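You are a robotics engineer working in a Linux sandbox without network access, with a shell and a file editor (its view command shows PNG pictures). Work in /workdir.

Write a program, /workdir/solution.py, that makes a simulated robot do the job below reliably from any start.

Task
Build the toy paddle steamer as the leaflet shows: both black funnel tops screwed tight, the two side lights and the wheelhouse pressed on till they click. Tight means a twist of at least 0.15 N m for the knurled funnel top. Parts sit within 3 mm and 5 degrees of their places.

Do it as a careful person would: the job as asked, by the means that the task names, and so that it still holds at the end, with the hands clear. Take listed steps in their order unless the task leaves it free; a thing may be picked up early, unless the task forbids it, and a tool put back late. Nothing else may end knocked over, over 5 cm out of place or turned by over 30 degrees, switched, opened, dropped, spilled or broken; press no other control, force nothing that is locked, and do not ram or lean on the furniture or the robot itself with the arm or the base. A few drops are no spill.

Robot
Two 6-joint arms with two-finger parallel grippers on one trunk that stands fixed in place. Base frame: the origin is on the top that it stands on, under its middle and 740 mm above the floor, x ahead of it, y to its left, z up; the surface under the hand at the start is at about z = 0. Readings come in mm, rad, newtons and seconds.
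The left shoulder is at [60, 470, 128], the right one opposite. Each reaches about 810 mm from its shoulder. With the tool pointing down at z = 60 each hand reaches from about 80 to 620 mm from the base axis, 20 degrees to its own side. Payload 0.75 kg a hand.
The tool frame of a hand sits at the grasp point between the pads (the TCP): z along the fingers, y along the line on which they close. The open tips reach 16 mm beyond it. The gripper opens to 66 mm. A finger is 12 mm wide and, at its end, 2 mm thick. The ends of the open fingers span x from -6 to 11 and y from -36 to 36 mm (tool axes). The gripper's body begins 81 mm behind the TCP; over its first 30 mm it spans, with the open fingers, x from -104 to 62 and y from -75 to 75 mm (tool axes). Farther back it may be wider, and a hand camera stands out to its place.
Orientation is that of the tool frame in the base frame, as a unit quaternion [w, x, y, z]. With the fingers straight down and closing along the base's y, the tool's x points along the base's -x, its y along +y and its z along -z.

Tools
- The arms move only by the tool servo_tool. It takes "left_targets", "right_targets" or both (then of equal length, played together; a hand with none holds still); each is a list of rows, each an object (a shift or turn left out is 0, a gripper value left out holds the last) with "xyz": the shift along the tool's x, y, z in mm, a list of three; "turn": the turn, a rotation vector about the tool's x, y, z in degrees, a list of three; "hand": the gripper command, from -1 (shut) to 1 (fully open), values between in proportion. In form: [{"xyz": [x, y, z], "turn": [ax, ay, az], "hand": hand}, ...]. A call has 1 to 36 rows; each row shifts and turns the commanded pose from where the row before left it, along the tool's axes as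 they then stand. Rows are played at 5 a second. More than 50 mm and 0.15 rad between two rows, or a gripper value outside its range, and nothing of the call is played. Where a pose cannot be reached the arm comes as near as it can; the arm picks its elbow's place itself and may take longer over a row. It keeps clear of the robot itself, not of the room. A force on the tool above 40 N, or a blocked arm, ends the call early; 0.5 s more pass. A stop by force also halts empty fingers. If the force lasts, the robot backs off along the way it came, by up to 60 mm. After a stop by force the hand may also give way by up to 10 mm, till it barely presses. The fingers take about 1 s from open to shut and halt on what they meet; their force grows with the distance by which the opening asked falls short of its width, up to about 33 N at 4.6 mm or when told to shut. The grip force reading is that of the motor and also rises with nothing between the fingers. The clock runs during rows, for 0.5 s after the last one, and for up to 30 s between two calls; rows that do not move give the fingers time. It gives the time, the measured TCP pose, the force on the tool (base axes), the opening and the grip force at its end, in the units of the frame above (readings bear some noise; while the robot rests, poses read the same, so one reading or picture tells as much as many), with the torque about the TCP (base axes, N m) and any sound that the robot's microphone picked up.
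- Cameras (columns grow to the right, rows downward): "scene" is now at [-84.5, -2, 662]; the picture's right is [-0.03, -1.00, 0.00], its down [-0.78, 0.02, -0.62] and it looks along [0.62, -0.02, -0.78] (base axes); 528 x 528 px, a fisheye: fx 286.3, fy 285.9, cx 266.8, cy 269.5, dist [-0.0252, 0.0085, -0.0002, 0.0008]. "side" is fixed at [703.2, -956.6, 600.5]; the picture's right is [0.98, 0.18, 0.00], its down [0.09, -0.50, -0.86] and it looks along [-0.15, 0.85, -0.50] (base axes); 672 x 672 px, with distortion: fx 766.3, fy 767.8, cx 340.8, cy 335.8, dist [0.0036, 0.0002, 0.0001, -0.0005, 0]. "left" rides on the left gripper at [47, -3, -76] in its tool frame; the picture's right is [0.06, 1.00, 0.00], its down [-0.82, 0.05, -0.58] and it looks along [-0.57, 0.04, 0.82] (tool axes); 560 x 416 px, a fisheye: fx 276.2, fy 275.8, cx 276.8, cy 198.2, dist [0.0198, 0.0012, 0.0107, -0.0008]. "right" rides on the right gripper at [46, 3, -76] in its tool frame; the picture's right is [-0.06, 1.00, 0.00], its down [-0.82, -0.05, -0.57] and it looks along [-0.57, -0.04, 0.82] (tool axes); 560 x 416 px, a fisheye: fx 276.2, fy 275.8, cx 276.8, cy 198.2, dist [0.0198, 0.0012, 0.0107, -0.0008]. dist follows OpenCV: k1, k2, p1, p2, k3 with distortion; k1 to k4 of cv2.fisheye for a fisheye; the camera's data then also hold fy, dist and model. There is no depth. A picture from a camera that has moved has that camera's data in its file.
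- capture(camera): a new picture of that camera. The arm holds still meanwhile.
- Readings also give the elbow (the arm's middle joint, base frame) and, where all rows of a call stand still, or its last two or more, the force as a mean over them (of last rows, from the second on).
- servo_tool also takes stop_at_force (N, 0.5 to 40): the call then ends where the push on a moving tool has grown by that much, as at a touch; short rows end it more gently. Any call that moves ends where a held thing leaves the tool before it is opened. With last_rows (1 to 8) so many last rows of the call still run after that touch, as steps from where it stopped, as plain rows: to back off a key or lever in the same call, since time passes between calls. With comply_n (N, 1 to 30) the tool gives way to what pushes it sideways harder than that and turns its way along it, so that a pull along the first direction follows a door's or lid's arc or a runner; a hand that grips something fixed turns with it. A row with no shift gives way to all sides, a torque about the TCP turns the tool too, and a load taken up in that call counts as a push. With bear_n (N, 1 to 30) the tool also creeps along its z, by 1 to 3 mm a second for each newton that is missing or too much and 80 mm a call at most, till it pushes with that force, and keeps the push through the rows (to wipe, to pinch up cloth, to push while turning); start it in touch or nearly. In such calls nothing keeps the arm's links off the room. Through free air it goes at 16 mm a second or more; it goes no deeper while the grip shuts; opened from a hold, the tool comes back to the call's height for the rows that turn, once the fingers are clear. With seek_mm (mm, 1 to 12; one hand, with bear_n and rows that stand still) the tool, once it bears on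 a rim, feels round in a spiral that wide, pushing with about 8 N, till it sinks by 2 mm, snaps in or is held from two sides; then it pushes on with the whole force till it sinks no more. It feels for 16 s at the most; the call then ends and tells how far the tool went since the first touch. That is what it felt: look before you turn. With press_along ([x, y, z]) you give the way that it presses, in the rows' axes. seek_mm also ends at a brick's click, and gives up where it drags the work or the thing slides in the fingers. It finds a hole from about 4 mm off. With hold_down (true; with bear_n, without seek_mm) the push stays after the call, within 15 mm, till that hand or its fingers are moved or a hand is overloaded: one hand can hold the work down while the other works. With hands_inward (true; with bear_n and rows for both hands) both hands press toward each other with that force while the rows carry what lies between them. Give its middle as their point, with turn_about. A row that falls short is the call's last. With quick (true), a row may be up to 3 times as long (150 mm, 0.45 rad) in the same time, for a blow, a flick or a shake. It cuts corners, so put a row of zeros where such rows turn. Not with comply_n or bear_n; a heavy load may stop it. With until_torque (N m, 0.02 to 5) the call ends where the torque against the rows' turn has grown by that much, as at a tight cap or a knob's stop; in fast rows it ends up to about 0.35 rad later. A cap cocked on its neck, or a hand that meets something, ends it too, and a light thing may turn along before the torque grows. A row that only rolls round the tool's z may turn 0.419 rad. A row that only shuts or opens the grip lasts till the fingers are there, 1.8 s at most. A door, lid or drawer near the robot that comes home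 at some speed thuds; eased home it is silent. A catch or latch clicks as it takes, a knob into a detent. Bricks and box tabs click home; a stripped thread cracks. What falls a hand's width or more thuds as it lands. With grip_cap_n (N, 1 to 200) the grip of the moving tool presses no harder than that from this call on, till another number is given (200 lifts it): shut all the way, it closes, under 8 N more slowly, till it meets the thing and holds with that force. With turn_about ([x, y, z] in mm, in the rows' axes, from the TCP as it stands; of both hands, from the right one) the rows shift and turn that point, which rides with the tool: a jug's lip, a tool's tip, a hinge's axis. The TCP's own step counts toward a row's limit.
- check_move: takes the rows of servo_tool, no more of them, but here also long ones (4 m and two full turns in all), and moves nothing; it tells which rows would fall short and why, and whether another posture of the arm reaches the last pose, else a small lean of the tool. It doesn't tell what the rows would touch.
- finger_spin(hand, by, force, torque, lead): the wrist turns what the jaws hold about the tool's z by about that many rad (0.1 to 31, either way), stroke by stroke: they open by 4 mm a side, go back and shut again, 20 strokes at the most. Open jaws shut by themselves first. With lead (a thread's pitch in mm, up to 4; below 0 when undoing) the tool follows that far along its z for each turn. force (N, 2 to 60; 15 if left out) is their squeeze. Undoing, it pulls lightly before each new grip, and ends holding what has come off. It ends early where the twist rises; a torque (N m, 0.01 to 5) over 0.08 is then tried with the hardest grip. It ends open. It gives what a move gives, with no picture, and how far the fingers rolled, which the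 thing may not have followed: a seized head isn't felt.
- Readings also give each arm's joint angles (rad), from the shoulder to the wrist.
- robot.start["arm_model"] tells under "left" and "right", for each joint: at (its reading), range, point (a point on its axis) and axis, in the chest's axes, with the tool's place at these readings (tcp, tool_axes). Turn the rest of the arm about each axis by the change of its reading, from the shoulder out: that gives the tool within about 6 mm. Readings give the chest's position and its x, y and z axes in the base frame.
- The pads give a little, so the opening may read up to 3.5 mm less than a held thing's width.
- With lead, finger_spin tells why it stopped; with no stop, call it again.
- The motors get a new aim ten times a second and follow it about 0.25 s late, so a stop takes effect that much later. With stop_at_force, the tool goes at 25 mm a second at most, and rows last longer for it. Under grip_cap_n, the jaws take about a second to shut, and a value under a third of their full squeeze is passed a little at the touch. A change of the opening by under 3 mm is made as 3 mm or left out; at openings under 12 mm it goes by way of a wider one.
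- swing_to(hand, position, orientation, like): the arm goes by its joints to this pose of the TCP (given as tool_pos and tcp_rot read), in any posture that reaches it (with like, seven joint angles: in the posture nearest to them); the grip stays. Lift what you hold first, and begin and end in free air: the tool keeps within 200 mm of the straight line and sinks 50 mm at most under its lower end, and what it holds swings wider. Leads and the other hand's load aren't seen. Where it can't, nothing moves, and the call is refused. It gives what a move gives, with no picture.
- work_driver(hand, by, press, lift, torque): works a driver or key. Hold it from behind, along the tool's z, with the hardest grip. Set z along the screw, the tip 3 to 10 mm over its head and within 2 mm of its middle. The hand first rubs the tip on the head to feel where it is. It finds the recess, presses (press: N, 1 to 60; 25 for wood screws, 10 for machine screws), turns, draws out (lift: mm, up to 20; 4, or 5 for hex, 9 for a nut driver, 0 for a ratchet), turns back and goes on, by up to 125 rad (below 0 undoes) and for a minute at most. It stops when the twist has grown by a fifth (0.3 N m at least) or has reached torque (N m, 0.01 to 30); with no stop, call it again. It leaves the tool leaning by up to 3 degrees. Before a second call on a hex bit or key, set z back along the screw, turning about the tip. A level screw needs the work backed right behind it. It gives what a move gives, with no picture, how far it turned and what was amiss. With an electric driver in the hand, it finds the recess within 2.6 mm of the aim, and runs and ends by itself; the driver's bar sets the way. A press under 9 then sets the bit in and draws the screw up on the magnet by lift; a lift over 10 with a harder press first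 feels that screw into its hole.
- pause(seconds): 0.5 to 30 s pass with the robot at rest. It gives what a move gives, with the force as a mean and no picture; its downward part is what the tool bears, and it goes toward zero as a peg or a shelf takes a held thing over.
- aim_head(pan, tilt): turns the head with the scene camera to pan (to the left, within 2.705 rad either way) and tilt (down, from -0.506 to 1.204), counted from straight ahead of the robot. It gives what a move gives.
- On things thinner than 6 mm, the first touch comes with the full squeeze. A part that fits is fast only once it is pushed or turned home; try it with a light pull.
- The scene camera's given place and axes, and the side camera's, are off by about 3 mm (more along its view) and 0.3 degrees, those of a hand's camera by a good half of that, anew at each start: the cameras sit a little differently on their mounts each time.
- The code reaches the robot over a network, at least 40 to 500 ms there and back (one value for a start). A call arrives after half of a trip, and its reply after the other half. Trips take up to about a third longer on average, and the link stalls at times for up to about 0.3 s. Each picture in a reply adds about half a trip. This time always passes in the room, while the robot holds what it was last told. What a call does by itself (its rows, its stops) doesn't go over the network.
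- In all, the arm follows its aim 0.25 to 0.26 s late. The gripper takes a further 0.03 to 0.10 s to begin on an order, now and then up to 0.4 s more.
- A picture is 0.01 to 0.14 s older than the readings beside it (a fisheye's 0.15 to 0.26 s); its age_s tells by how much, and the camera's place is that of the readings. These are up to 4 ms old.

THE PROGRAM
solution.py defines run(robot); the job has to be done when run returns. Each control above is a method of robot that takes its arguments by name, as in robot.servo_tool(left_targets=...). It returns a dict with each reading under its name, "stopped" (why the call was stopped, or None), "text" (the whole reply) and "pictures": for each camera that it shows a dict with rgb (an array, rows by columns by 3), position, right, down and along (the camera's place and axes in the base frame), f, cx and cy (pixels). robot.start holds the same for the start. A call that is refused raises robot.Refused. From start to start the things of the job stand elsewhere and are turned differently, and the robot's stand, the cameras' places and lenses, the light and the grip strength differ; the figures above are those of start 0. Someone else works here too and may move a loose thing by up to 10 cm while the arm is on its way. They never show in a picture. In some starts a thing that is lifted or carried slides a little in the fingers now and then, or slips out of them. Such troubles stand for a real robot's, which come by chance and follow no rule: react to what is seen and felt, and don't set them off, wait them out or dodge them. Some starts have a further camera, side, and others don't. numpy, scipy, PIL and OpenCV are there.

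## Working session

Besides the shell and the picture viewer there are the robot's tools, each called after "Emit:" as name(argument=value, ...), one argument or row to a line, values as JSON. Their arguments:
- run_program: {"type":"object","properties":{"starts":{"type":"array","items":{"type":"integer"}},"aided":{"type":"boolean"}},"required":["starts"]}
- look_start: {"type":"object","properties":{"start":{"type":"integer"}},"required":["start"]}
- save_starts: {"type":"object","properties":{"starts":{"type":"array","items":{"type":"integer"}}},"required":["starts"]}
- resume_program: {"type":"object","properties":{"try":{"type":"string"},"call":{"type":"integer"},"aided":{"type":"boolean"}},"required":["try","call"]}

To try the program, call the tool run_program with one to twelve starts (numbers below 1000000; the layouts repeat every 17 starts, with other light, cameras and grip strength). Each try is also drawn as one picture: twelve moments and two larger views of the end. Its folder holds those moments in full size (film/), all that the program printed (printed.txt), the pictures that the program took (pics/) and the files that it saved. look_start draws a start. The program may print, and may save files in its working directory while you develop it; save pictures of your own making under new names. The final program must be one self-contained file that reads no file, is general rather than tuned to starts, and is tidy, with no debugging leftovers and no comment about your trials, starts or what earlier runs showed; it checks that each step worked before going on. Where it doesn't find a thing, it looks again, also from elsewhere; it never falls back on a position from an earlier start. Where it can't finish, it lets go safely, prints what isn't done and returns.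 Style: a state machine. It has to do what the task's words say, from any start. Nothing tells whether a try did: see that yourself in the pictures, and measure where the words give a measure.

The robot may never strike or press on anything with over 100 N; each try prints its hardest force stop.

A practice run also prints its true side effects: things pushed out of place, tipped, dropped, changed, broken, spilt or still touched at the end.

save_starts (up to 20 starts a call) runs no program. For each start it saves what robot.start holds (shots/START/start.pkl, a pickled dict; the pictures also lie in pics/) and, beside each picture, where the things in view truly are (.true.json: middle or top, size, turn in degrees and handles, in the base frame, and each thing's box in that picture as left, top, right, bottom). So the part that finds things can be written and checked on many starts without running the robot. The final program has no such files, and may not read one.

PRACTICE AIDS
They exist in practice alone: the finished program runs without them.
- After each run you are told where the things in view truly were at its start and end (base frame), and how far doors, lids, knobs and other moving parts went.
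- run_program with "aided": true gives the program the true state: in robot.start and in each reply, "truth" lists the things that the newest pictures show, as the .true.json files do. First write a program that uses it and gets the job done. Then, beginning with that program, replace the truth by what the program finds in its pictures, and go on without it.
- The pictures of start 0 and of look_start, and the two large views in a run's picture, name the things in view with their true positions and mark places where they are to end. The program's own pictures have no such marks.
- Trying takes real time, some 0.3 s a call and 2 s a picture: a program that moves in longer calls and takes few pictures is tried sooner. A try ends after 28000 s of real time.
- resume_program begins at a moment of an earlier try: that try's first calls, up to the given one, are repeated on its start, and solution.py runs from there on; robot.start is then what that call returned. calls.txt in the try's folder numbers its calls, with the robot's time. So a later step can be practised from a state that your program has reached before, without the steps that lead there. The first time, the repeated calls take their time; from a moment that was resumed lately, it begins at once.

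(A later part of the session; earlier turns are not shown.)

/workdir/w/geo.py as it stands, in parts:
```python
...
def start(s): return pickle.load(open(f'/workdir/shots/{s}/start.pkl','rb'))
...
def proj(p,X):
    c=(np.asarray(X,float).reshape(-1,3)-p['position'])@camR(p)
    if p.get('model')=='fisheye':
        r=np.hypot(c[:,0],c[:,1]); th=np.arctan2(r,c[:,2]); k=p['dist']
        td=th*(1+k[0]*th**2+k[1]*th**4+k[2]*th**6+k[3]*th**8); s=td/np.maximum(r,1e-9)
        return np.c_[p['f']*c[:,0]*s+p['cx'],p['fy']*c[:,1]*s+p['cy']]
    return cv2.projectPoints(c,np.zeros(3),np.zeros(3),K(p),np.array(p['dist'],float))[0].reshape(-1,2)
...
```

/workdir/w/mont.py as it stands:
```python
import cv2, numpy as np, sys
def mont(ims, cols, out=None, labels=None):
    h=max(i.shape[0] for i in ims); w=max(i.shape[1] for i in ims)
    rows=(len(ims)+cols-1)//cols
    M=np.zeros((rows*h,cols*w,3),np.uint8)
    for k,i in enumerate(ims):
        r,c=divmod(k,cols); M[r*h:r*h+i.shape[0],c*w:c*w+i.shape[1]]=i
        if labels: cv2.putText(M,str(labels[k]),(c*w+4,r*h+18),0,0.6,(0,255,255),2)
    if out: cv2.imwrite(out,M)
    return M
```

View /workdir/w/t.png

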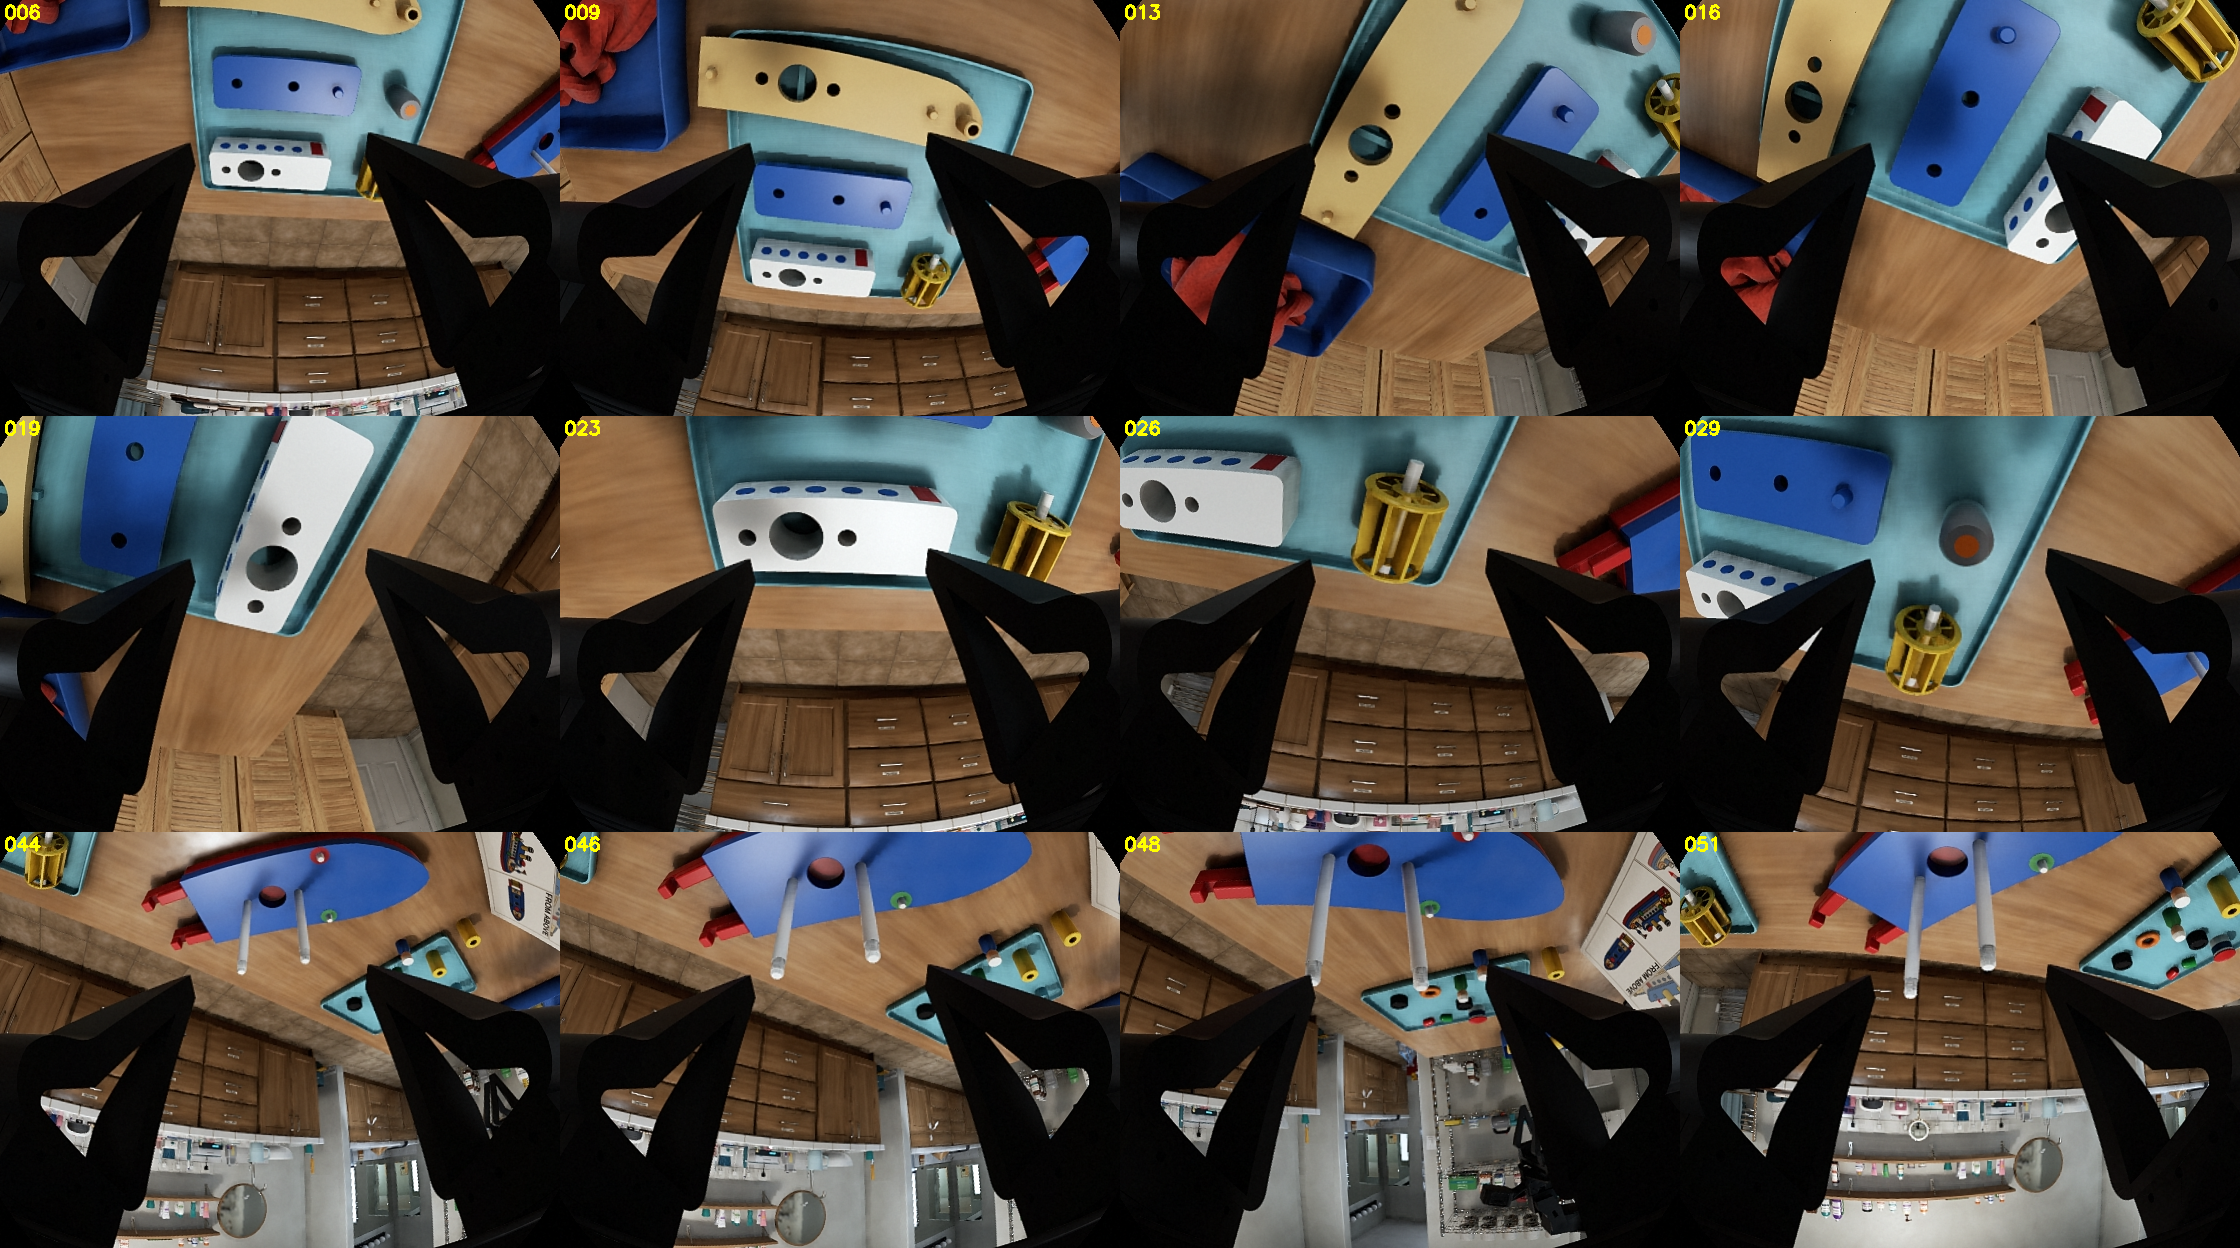

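View /workdir/w/t2.png

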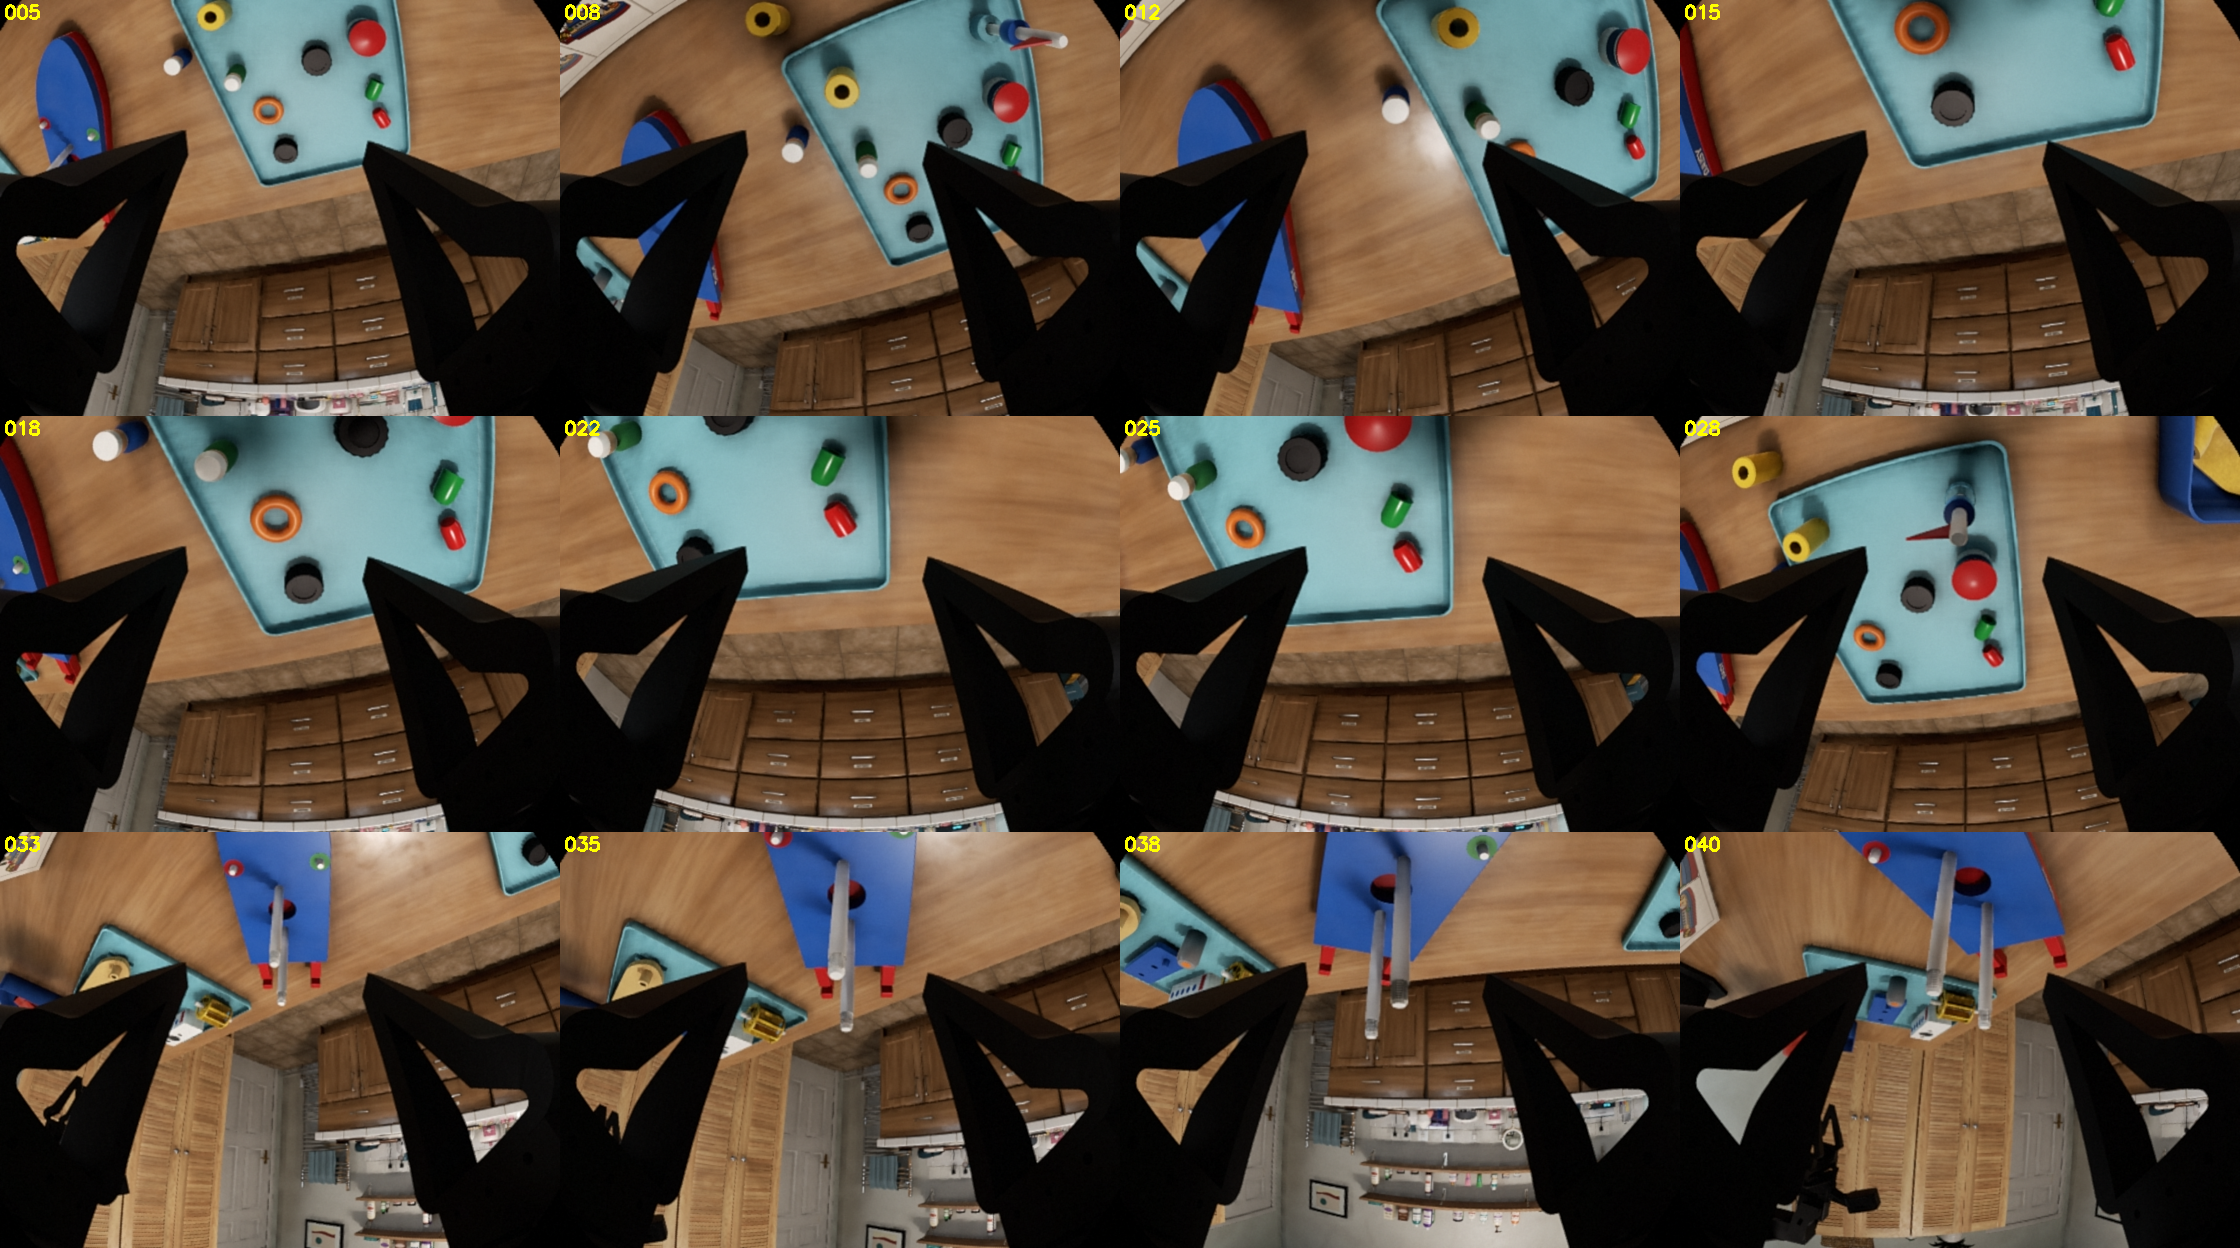

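```bash
cd /workdir/w; cat > maps.py <<'E'
from geo import *; from mont import *; import glob
def truth(s):
    th={}
    for f in glob.glob(f'/workdir/shots/{s}/pics/*.true.json'):
        for t in json.load(open(f))['things']: th[(t['name'],tuple(t['centre']))]=t
    return list(th.values())
if __name__=='__main__':
  ims=[]
  for s in range(17):
    P=start(s)['pictures']['scene']
    xs=np.arange(760,40,-2.);ys=np.arange(600,-660,-2.)
    X,Y=np.meshgrid(xs,ys,indexing='ij');uv=proj(P,np.c_[X.ravel(),Y.ravel(),0*X.ravel()]).reshape(X.shape+(2,)).astype(np.float32)
    im=cv2.remap(P['rgb'][:,:,::-1],uv[...,0],uv[...,1],cv2.INTER_LINEAR)
    px=lambda x,y:(int((600-y)/2),int((760-x)/2))
    for y in (470,-470): cv2.circle(im,px(60,y),275,(255,255,255),1)
    for t in truth(s):
        c=t['centre'];L,W=t['size'][:2];a=np.radians(t['yaw']);u=np.array([np.cos(a),np.sin(a)]);v=np.array([-u[1],u[0]])
        cv2.polylines(im,[np.array([px(*(c[:2]+u*L/2*i+v*W/2*j)) for i,j in((1,1),(1,-1),(-1,-1),(-1,1))])],True,(0,255,0),1)
    ims.append(im)
  mont(ims[:15],3,'t.png',range(17))
E
python3 maps.py
```

```text
(no output)
```

View /workdir/w/t.png

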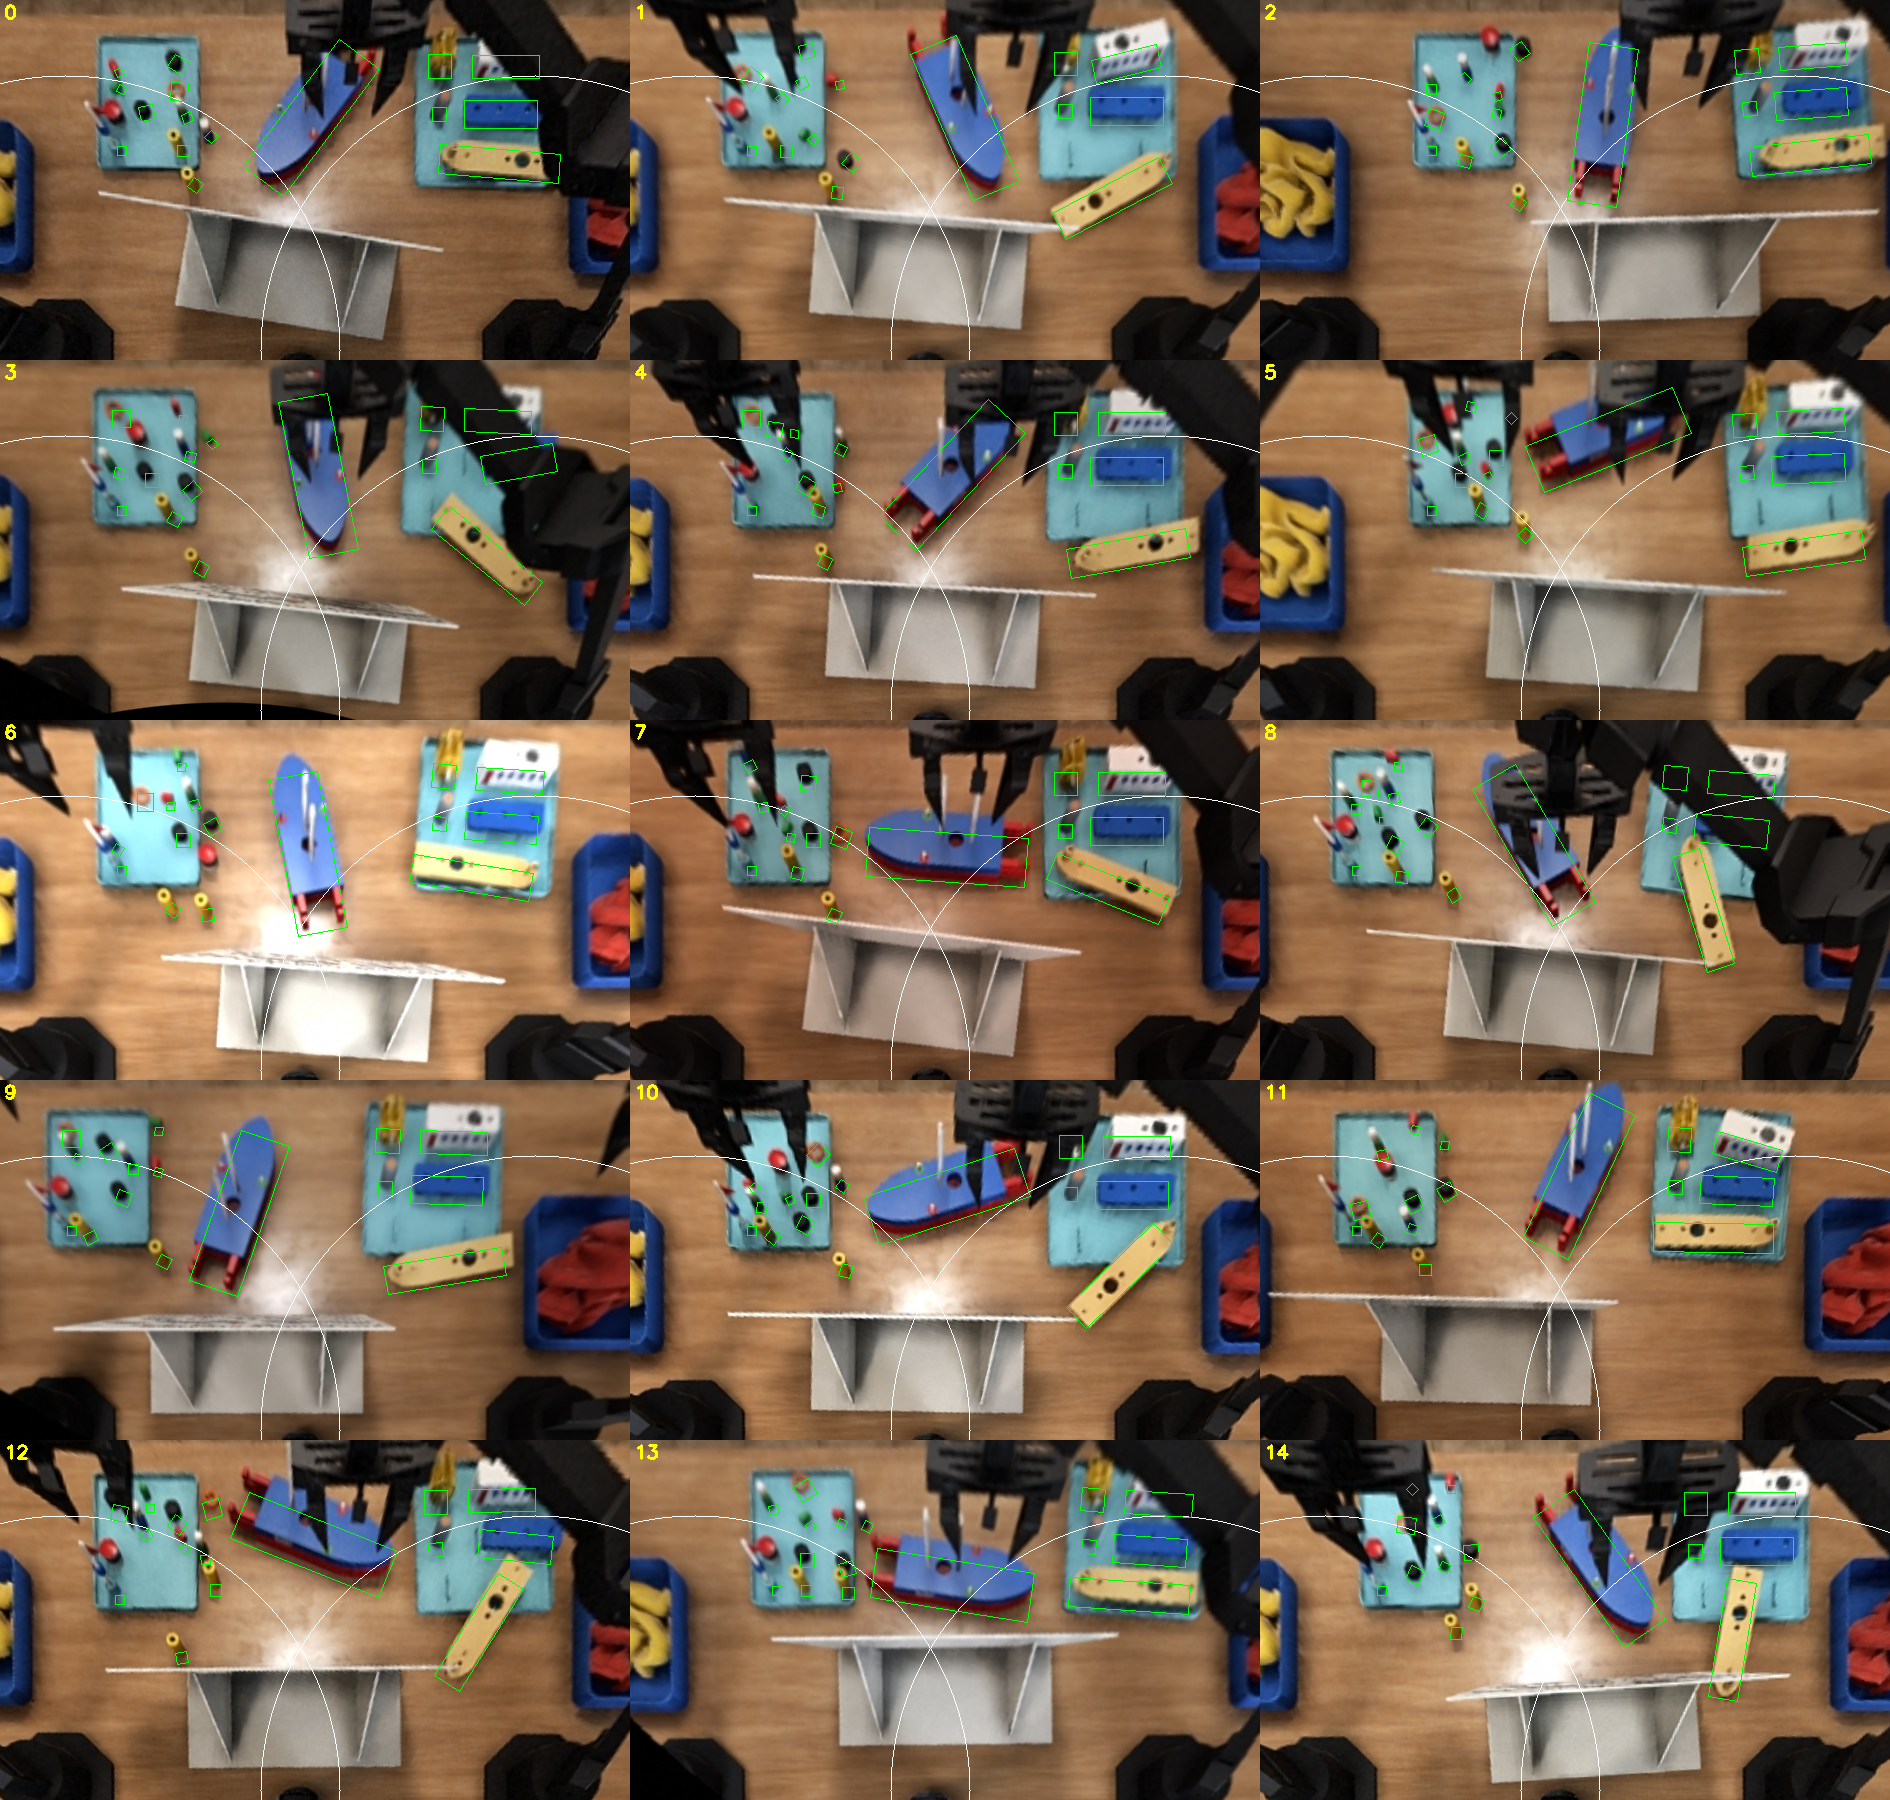

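```bash
cd /workdir/w; python3 -c "
from mont import *
def crop(f,x,y,w,h,k): return cv2.resize(cv2.imread(f)[y:y+h,x:x+w],None,fx=k,fy=k,interpolation=cv2.INTER_CUBIC)
S='../shots/%d/pics/000_side.png'
ims=[crop(S%6,195,295,245,165,4),crop(S%14,190,445,340,165,2.9),crop(S%0,255,265,190,155,4.3),crop(S%7,350,400,260,210,3.2)]
mont(ims,2,'t.png')
"
```

```text
(no output)
```

View /workdir/w/t.png

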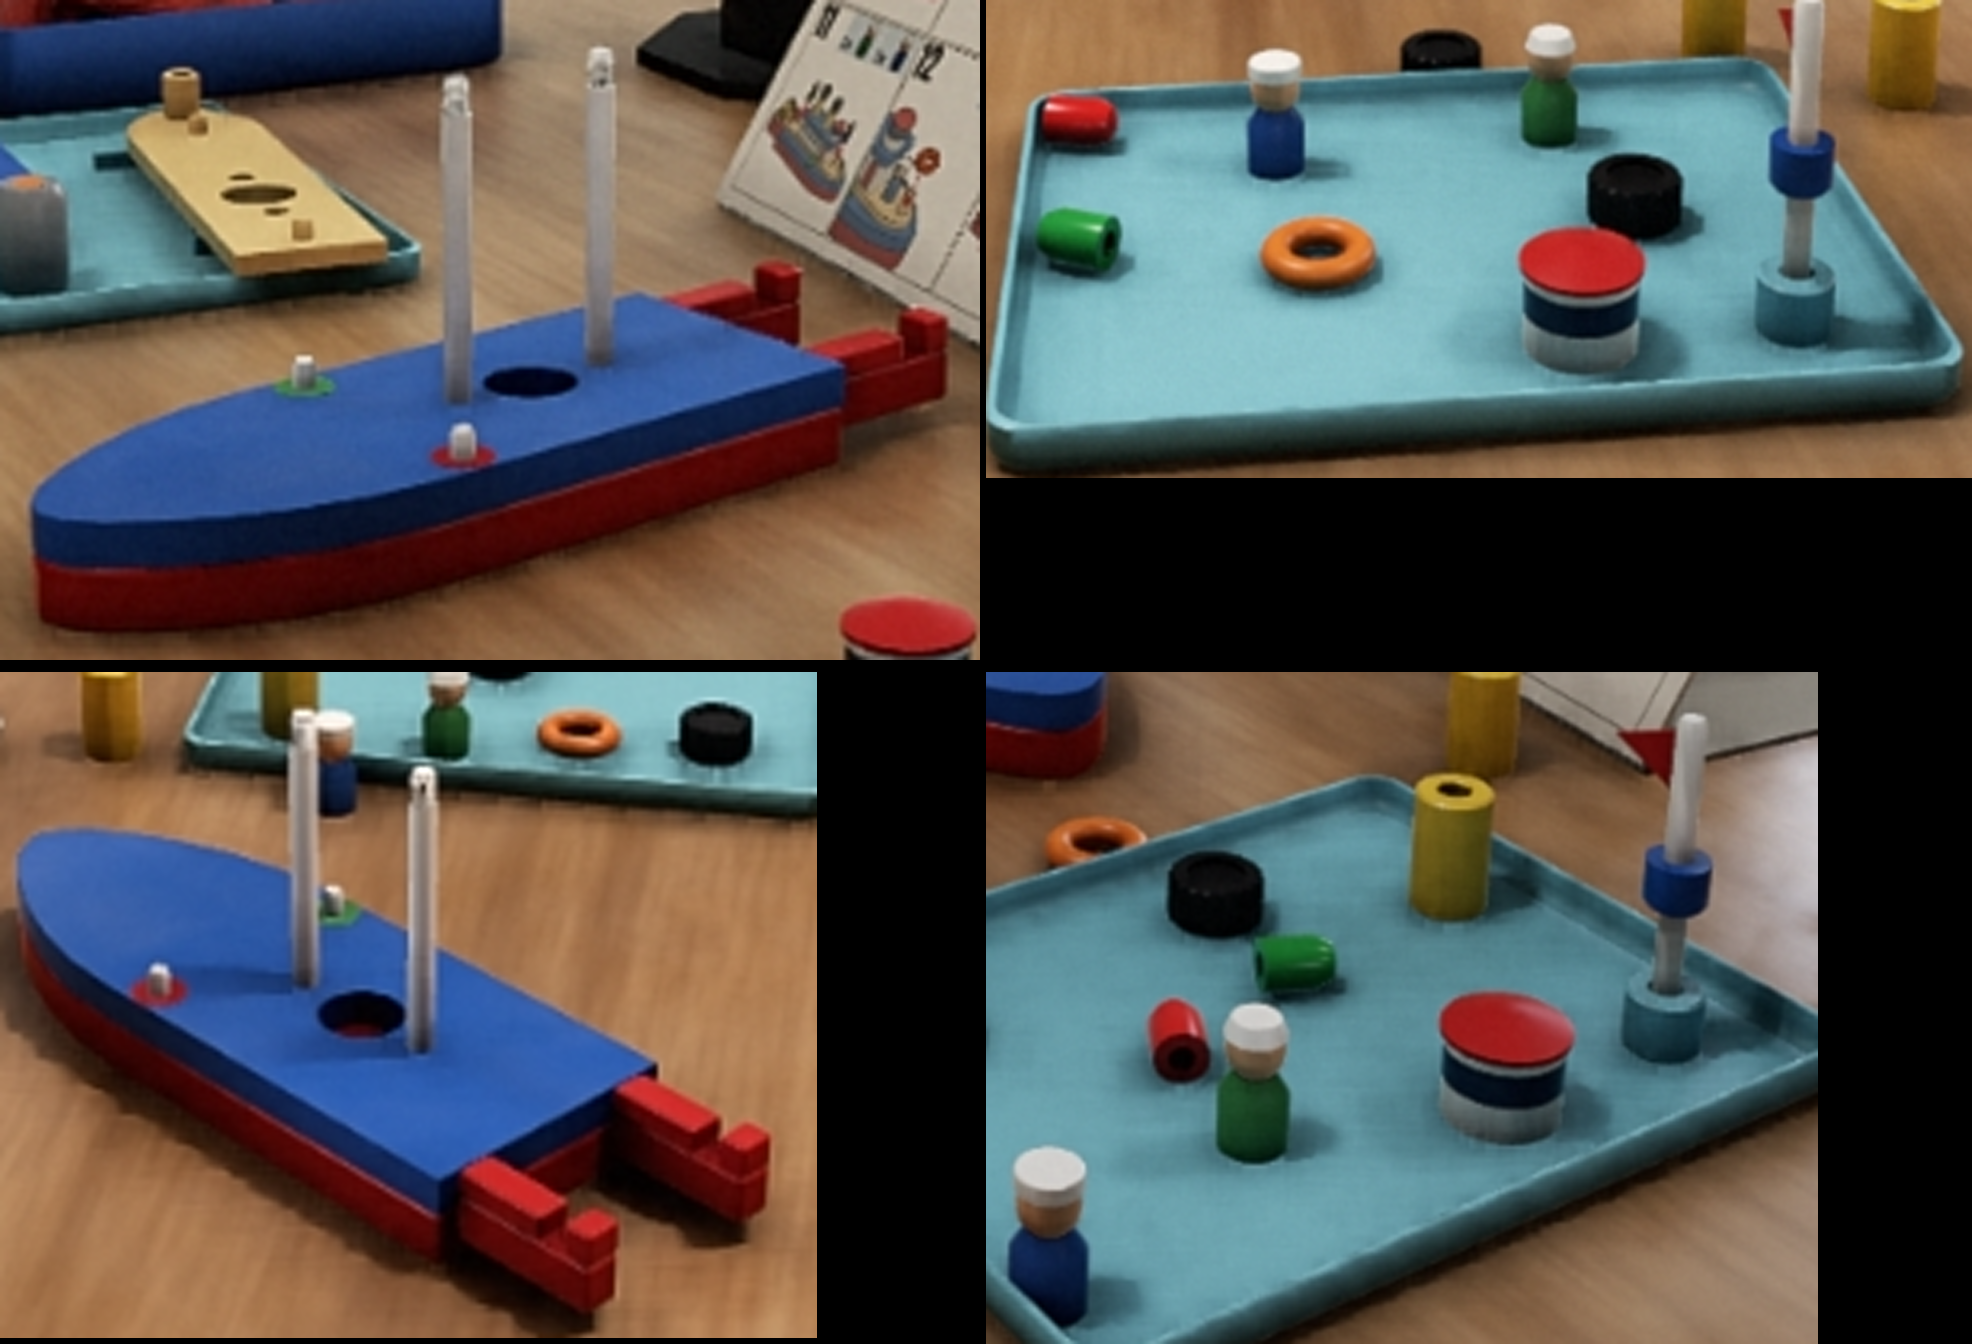

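```bash
cd /workdir/w; cat > rect.py <<'E'
from geo import *; from mont import *; from maps import truth
def rect(P,o,u,v,ur,vr,k=4,grid=10):
    us=np.arange(ur[0],ur[1],1/k);vs=np.arange(vr[1],vr[0],-1/k)
    U,V=np.meshgrid(us,vs);X=np.array(o)+U[...,None]*np.array(u)+V[...,None]*np.array(v)
    uv=proj(P,X.reshape(-1,3)).reshape(U.shape+(2,)).astype(np.float32)
    im=cv2.remap(np.ascontiguousarray(P['rgb'][:,:,::-1]),uv[...,0],uv[...,1],cv2.INTER_CUBIC)
    if grid:
        for a in range(int(np.ceil(ur[0]/grid))*grid,int(ur[1]),grid):
            for b in range(int(np.ceil(vr[0]/grid))*grid,int(vr[1]),grid):
                cv2.circle(im,(int(round((a-ur[0])*k)),int(round((vr[1]-b)*k))),2 if a%50==0 and b%50==0 else 1,(0,255,255) if a or b else (0,255,0),-1)
    return im
def frame(t):
    a=np.radians(t['yaw']);return np.r_[t['centre'][:2],0.],np.array([np.cos(a),np.sin(a),0]),np.array([-np.sin(a),np.cos(a),0]),np.array([0,0,1.])
if __name__=='__main__':
    ims=[]
    for s in (6,0,15):
        P=start(s)['pictures']['side'];o,x,y,z=frame([t for t in truth(s) if t['name']=='steamer hull'][0])
        ims.append(rect(P,o+36*z,x,y,(-170,170),(-60,60),3))
        ims.append(rect(P,o,x,z,(-170,170),(-10,145),3))
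    mont(ims,2,'t.png')
E
python3 rect.py
```

```text
(no output)
```

View /workdir/w/t.png

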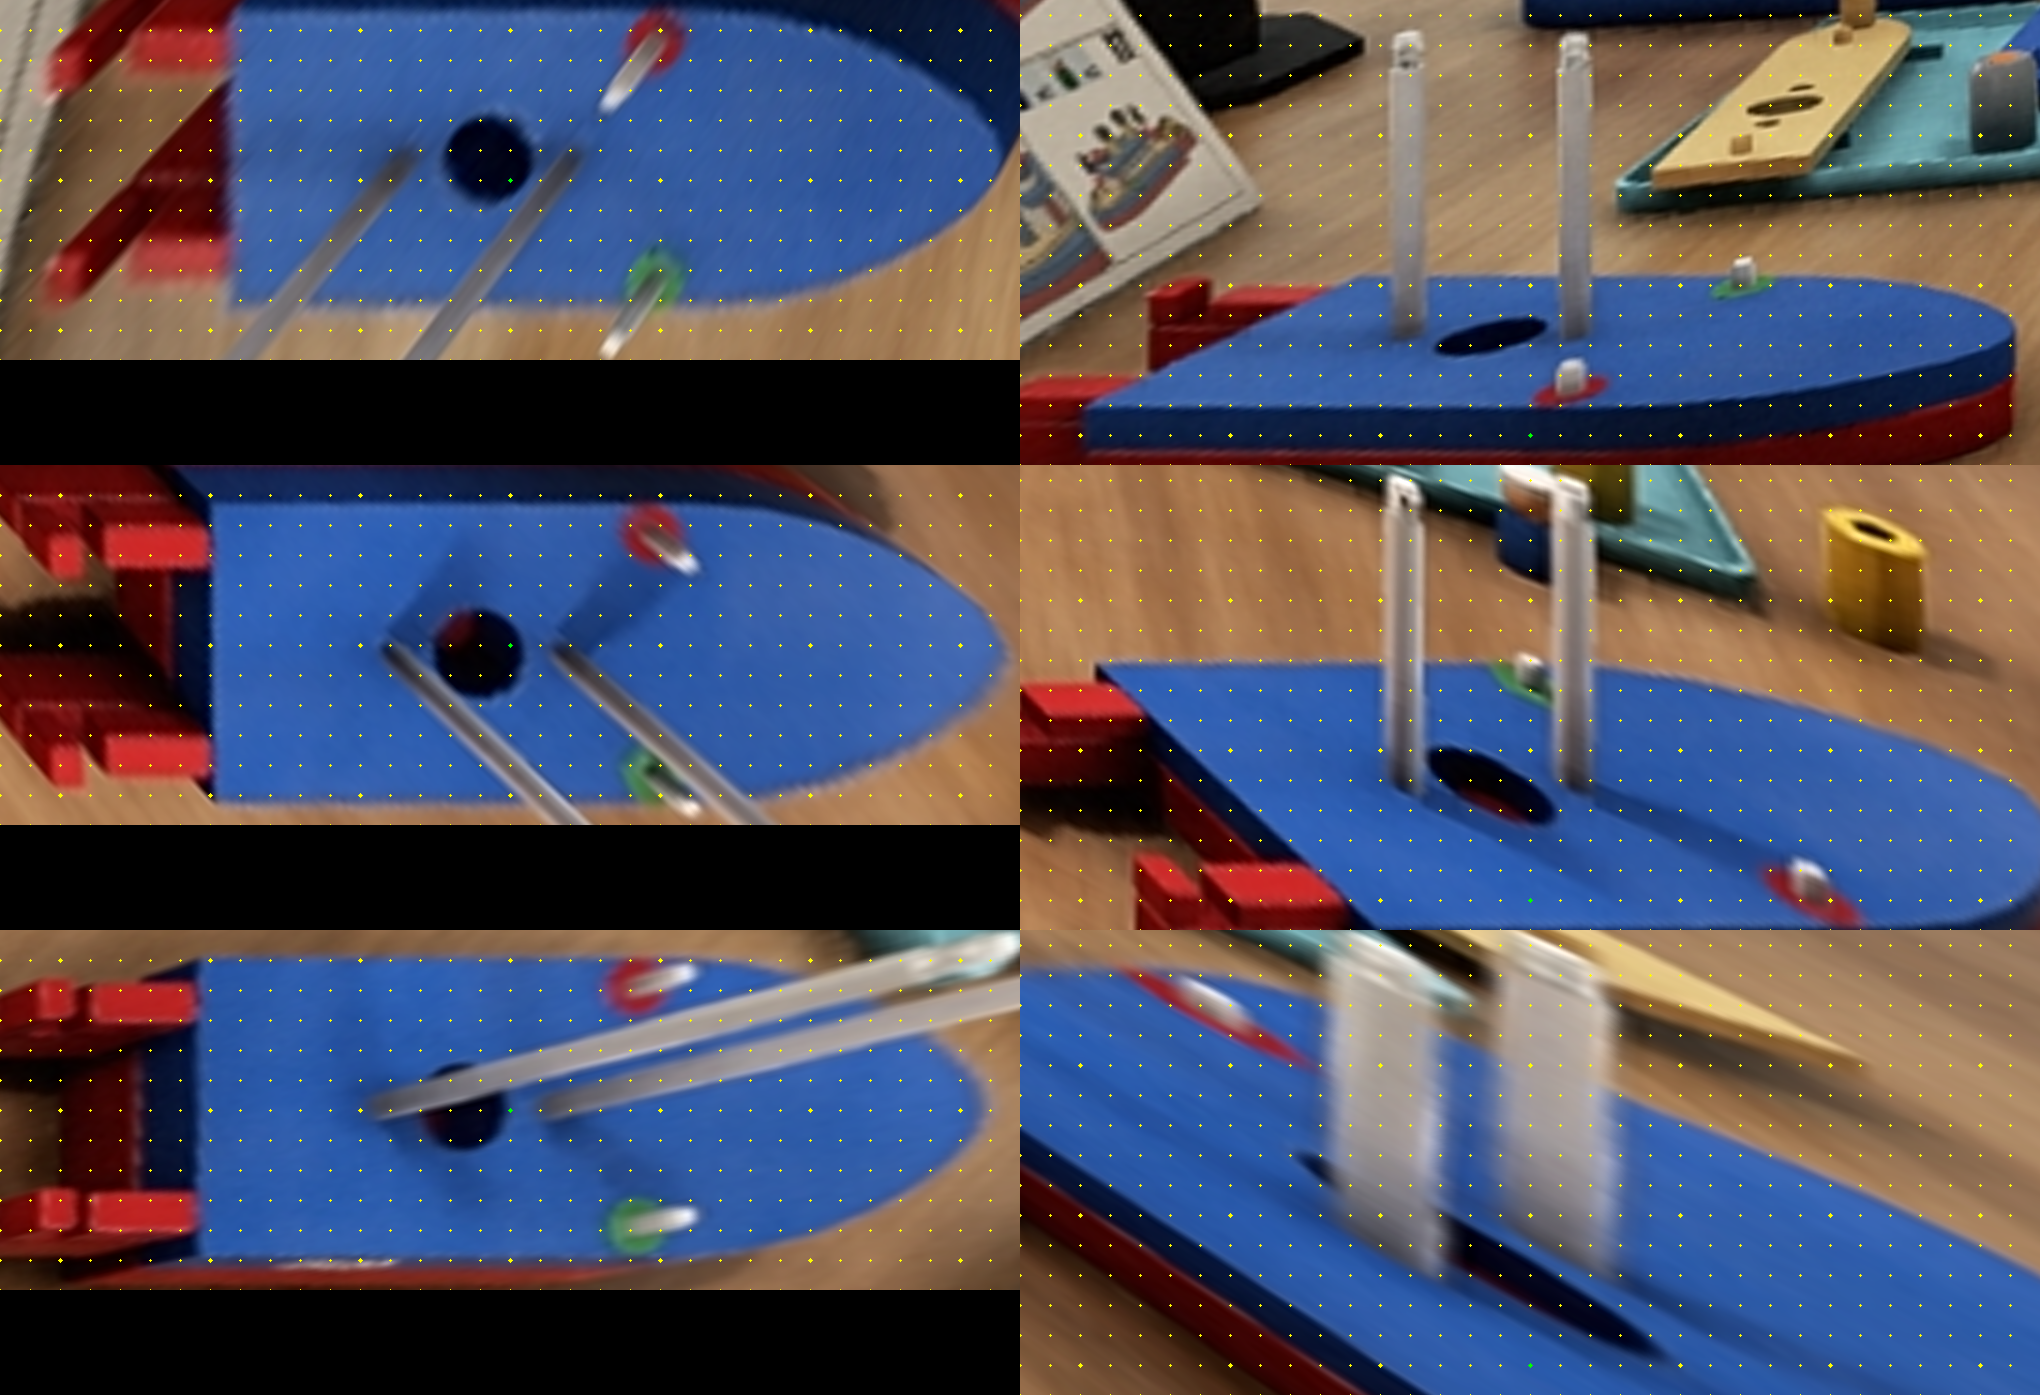

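```bash
cd /workdir/w; cat > t1.py <<'E'
from rect import *
L=pickle.load(open('../runs/004_start0/log.pkl','rb'))
pics=[l[2]['pictures']['right'] for l in L if l[0]=='capture' and l[1]['camera']=='right']
T={t['name']:t for t in truth(0)}
ims=[]
for k,n,z,ur in [(1,'steamer deck',18,135),(3,'cabin roof',20,90),(5,'steamer cabin',38,90)]:
    o,x,y,zz=frame(T[n]);ims.append(rect(pics[k],o+z*zz,x,y,(-ur,ur),(-50,50),3.5))
P=start(0)['pictures']['side']
o,x,y,zz=frame(T['paddle wheel']);ims.append(np.hstack([rect(P,o,y,zz,(-50,50),(-5,60),5),rect(P,frame(T['toy boiler'])[0],y,zz,(-30,30),(-5,60),5)]))
ims.append(cv2.resize(pics[6]['rgb'][20:180,200:360,::-1],None,fx=3,fy=3,interpolation=cv2.INTER_CUBIC))
P=start(14)['pictures']['side'];r=P['right']*[1,1,0];r/=np.linalg.norm(r)
ims.append(np.hstack([rect(P,np.r_[t['centre'][:2],t['foot_top_z'][0]],r,zz,(-20,20),(-10,110),4,5) for t in truth(14) if t['name'] in('flag mast','toy captain','toy sailor','life ring','red side light')]))
mont(ims,2,'t.png')
E
python3 t1.py
```

```text
(no output)
```

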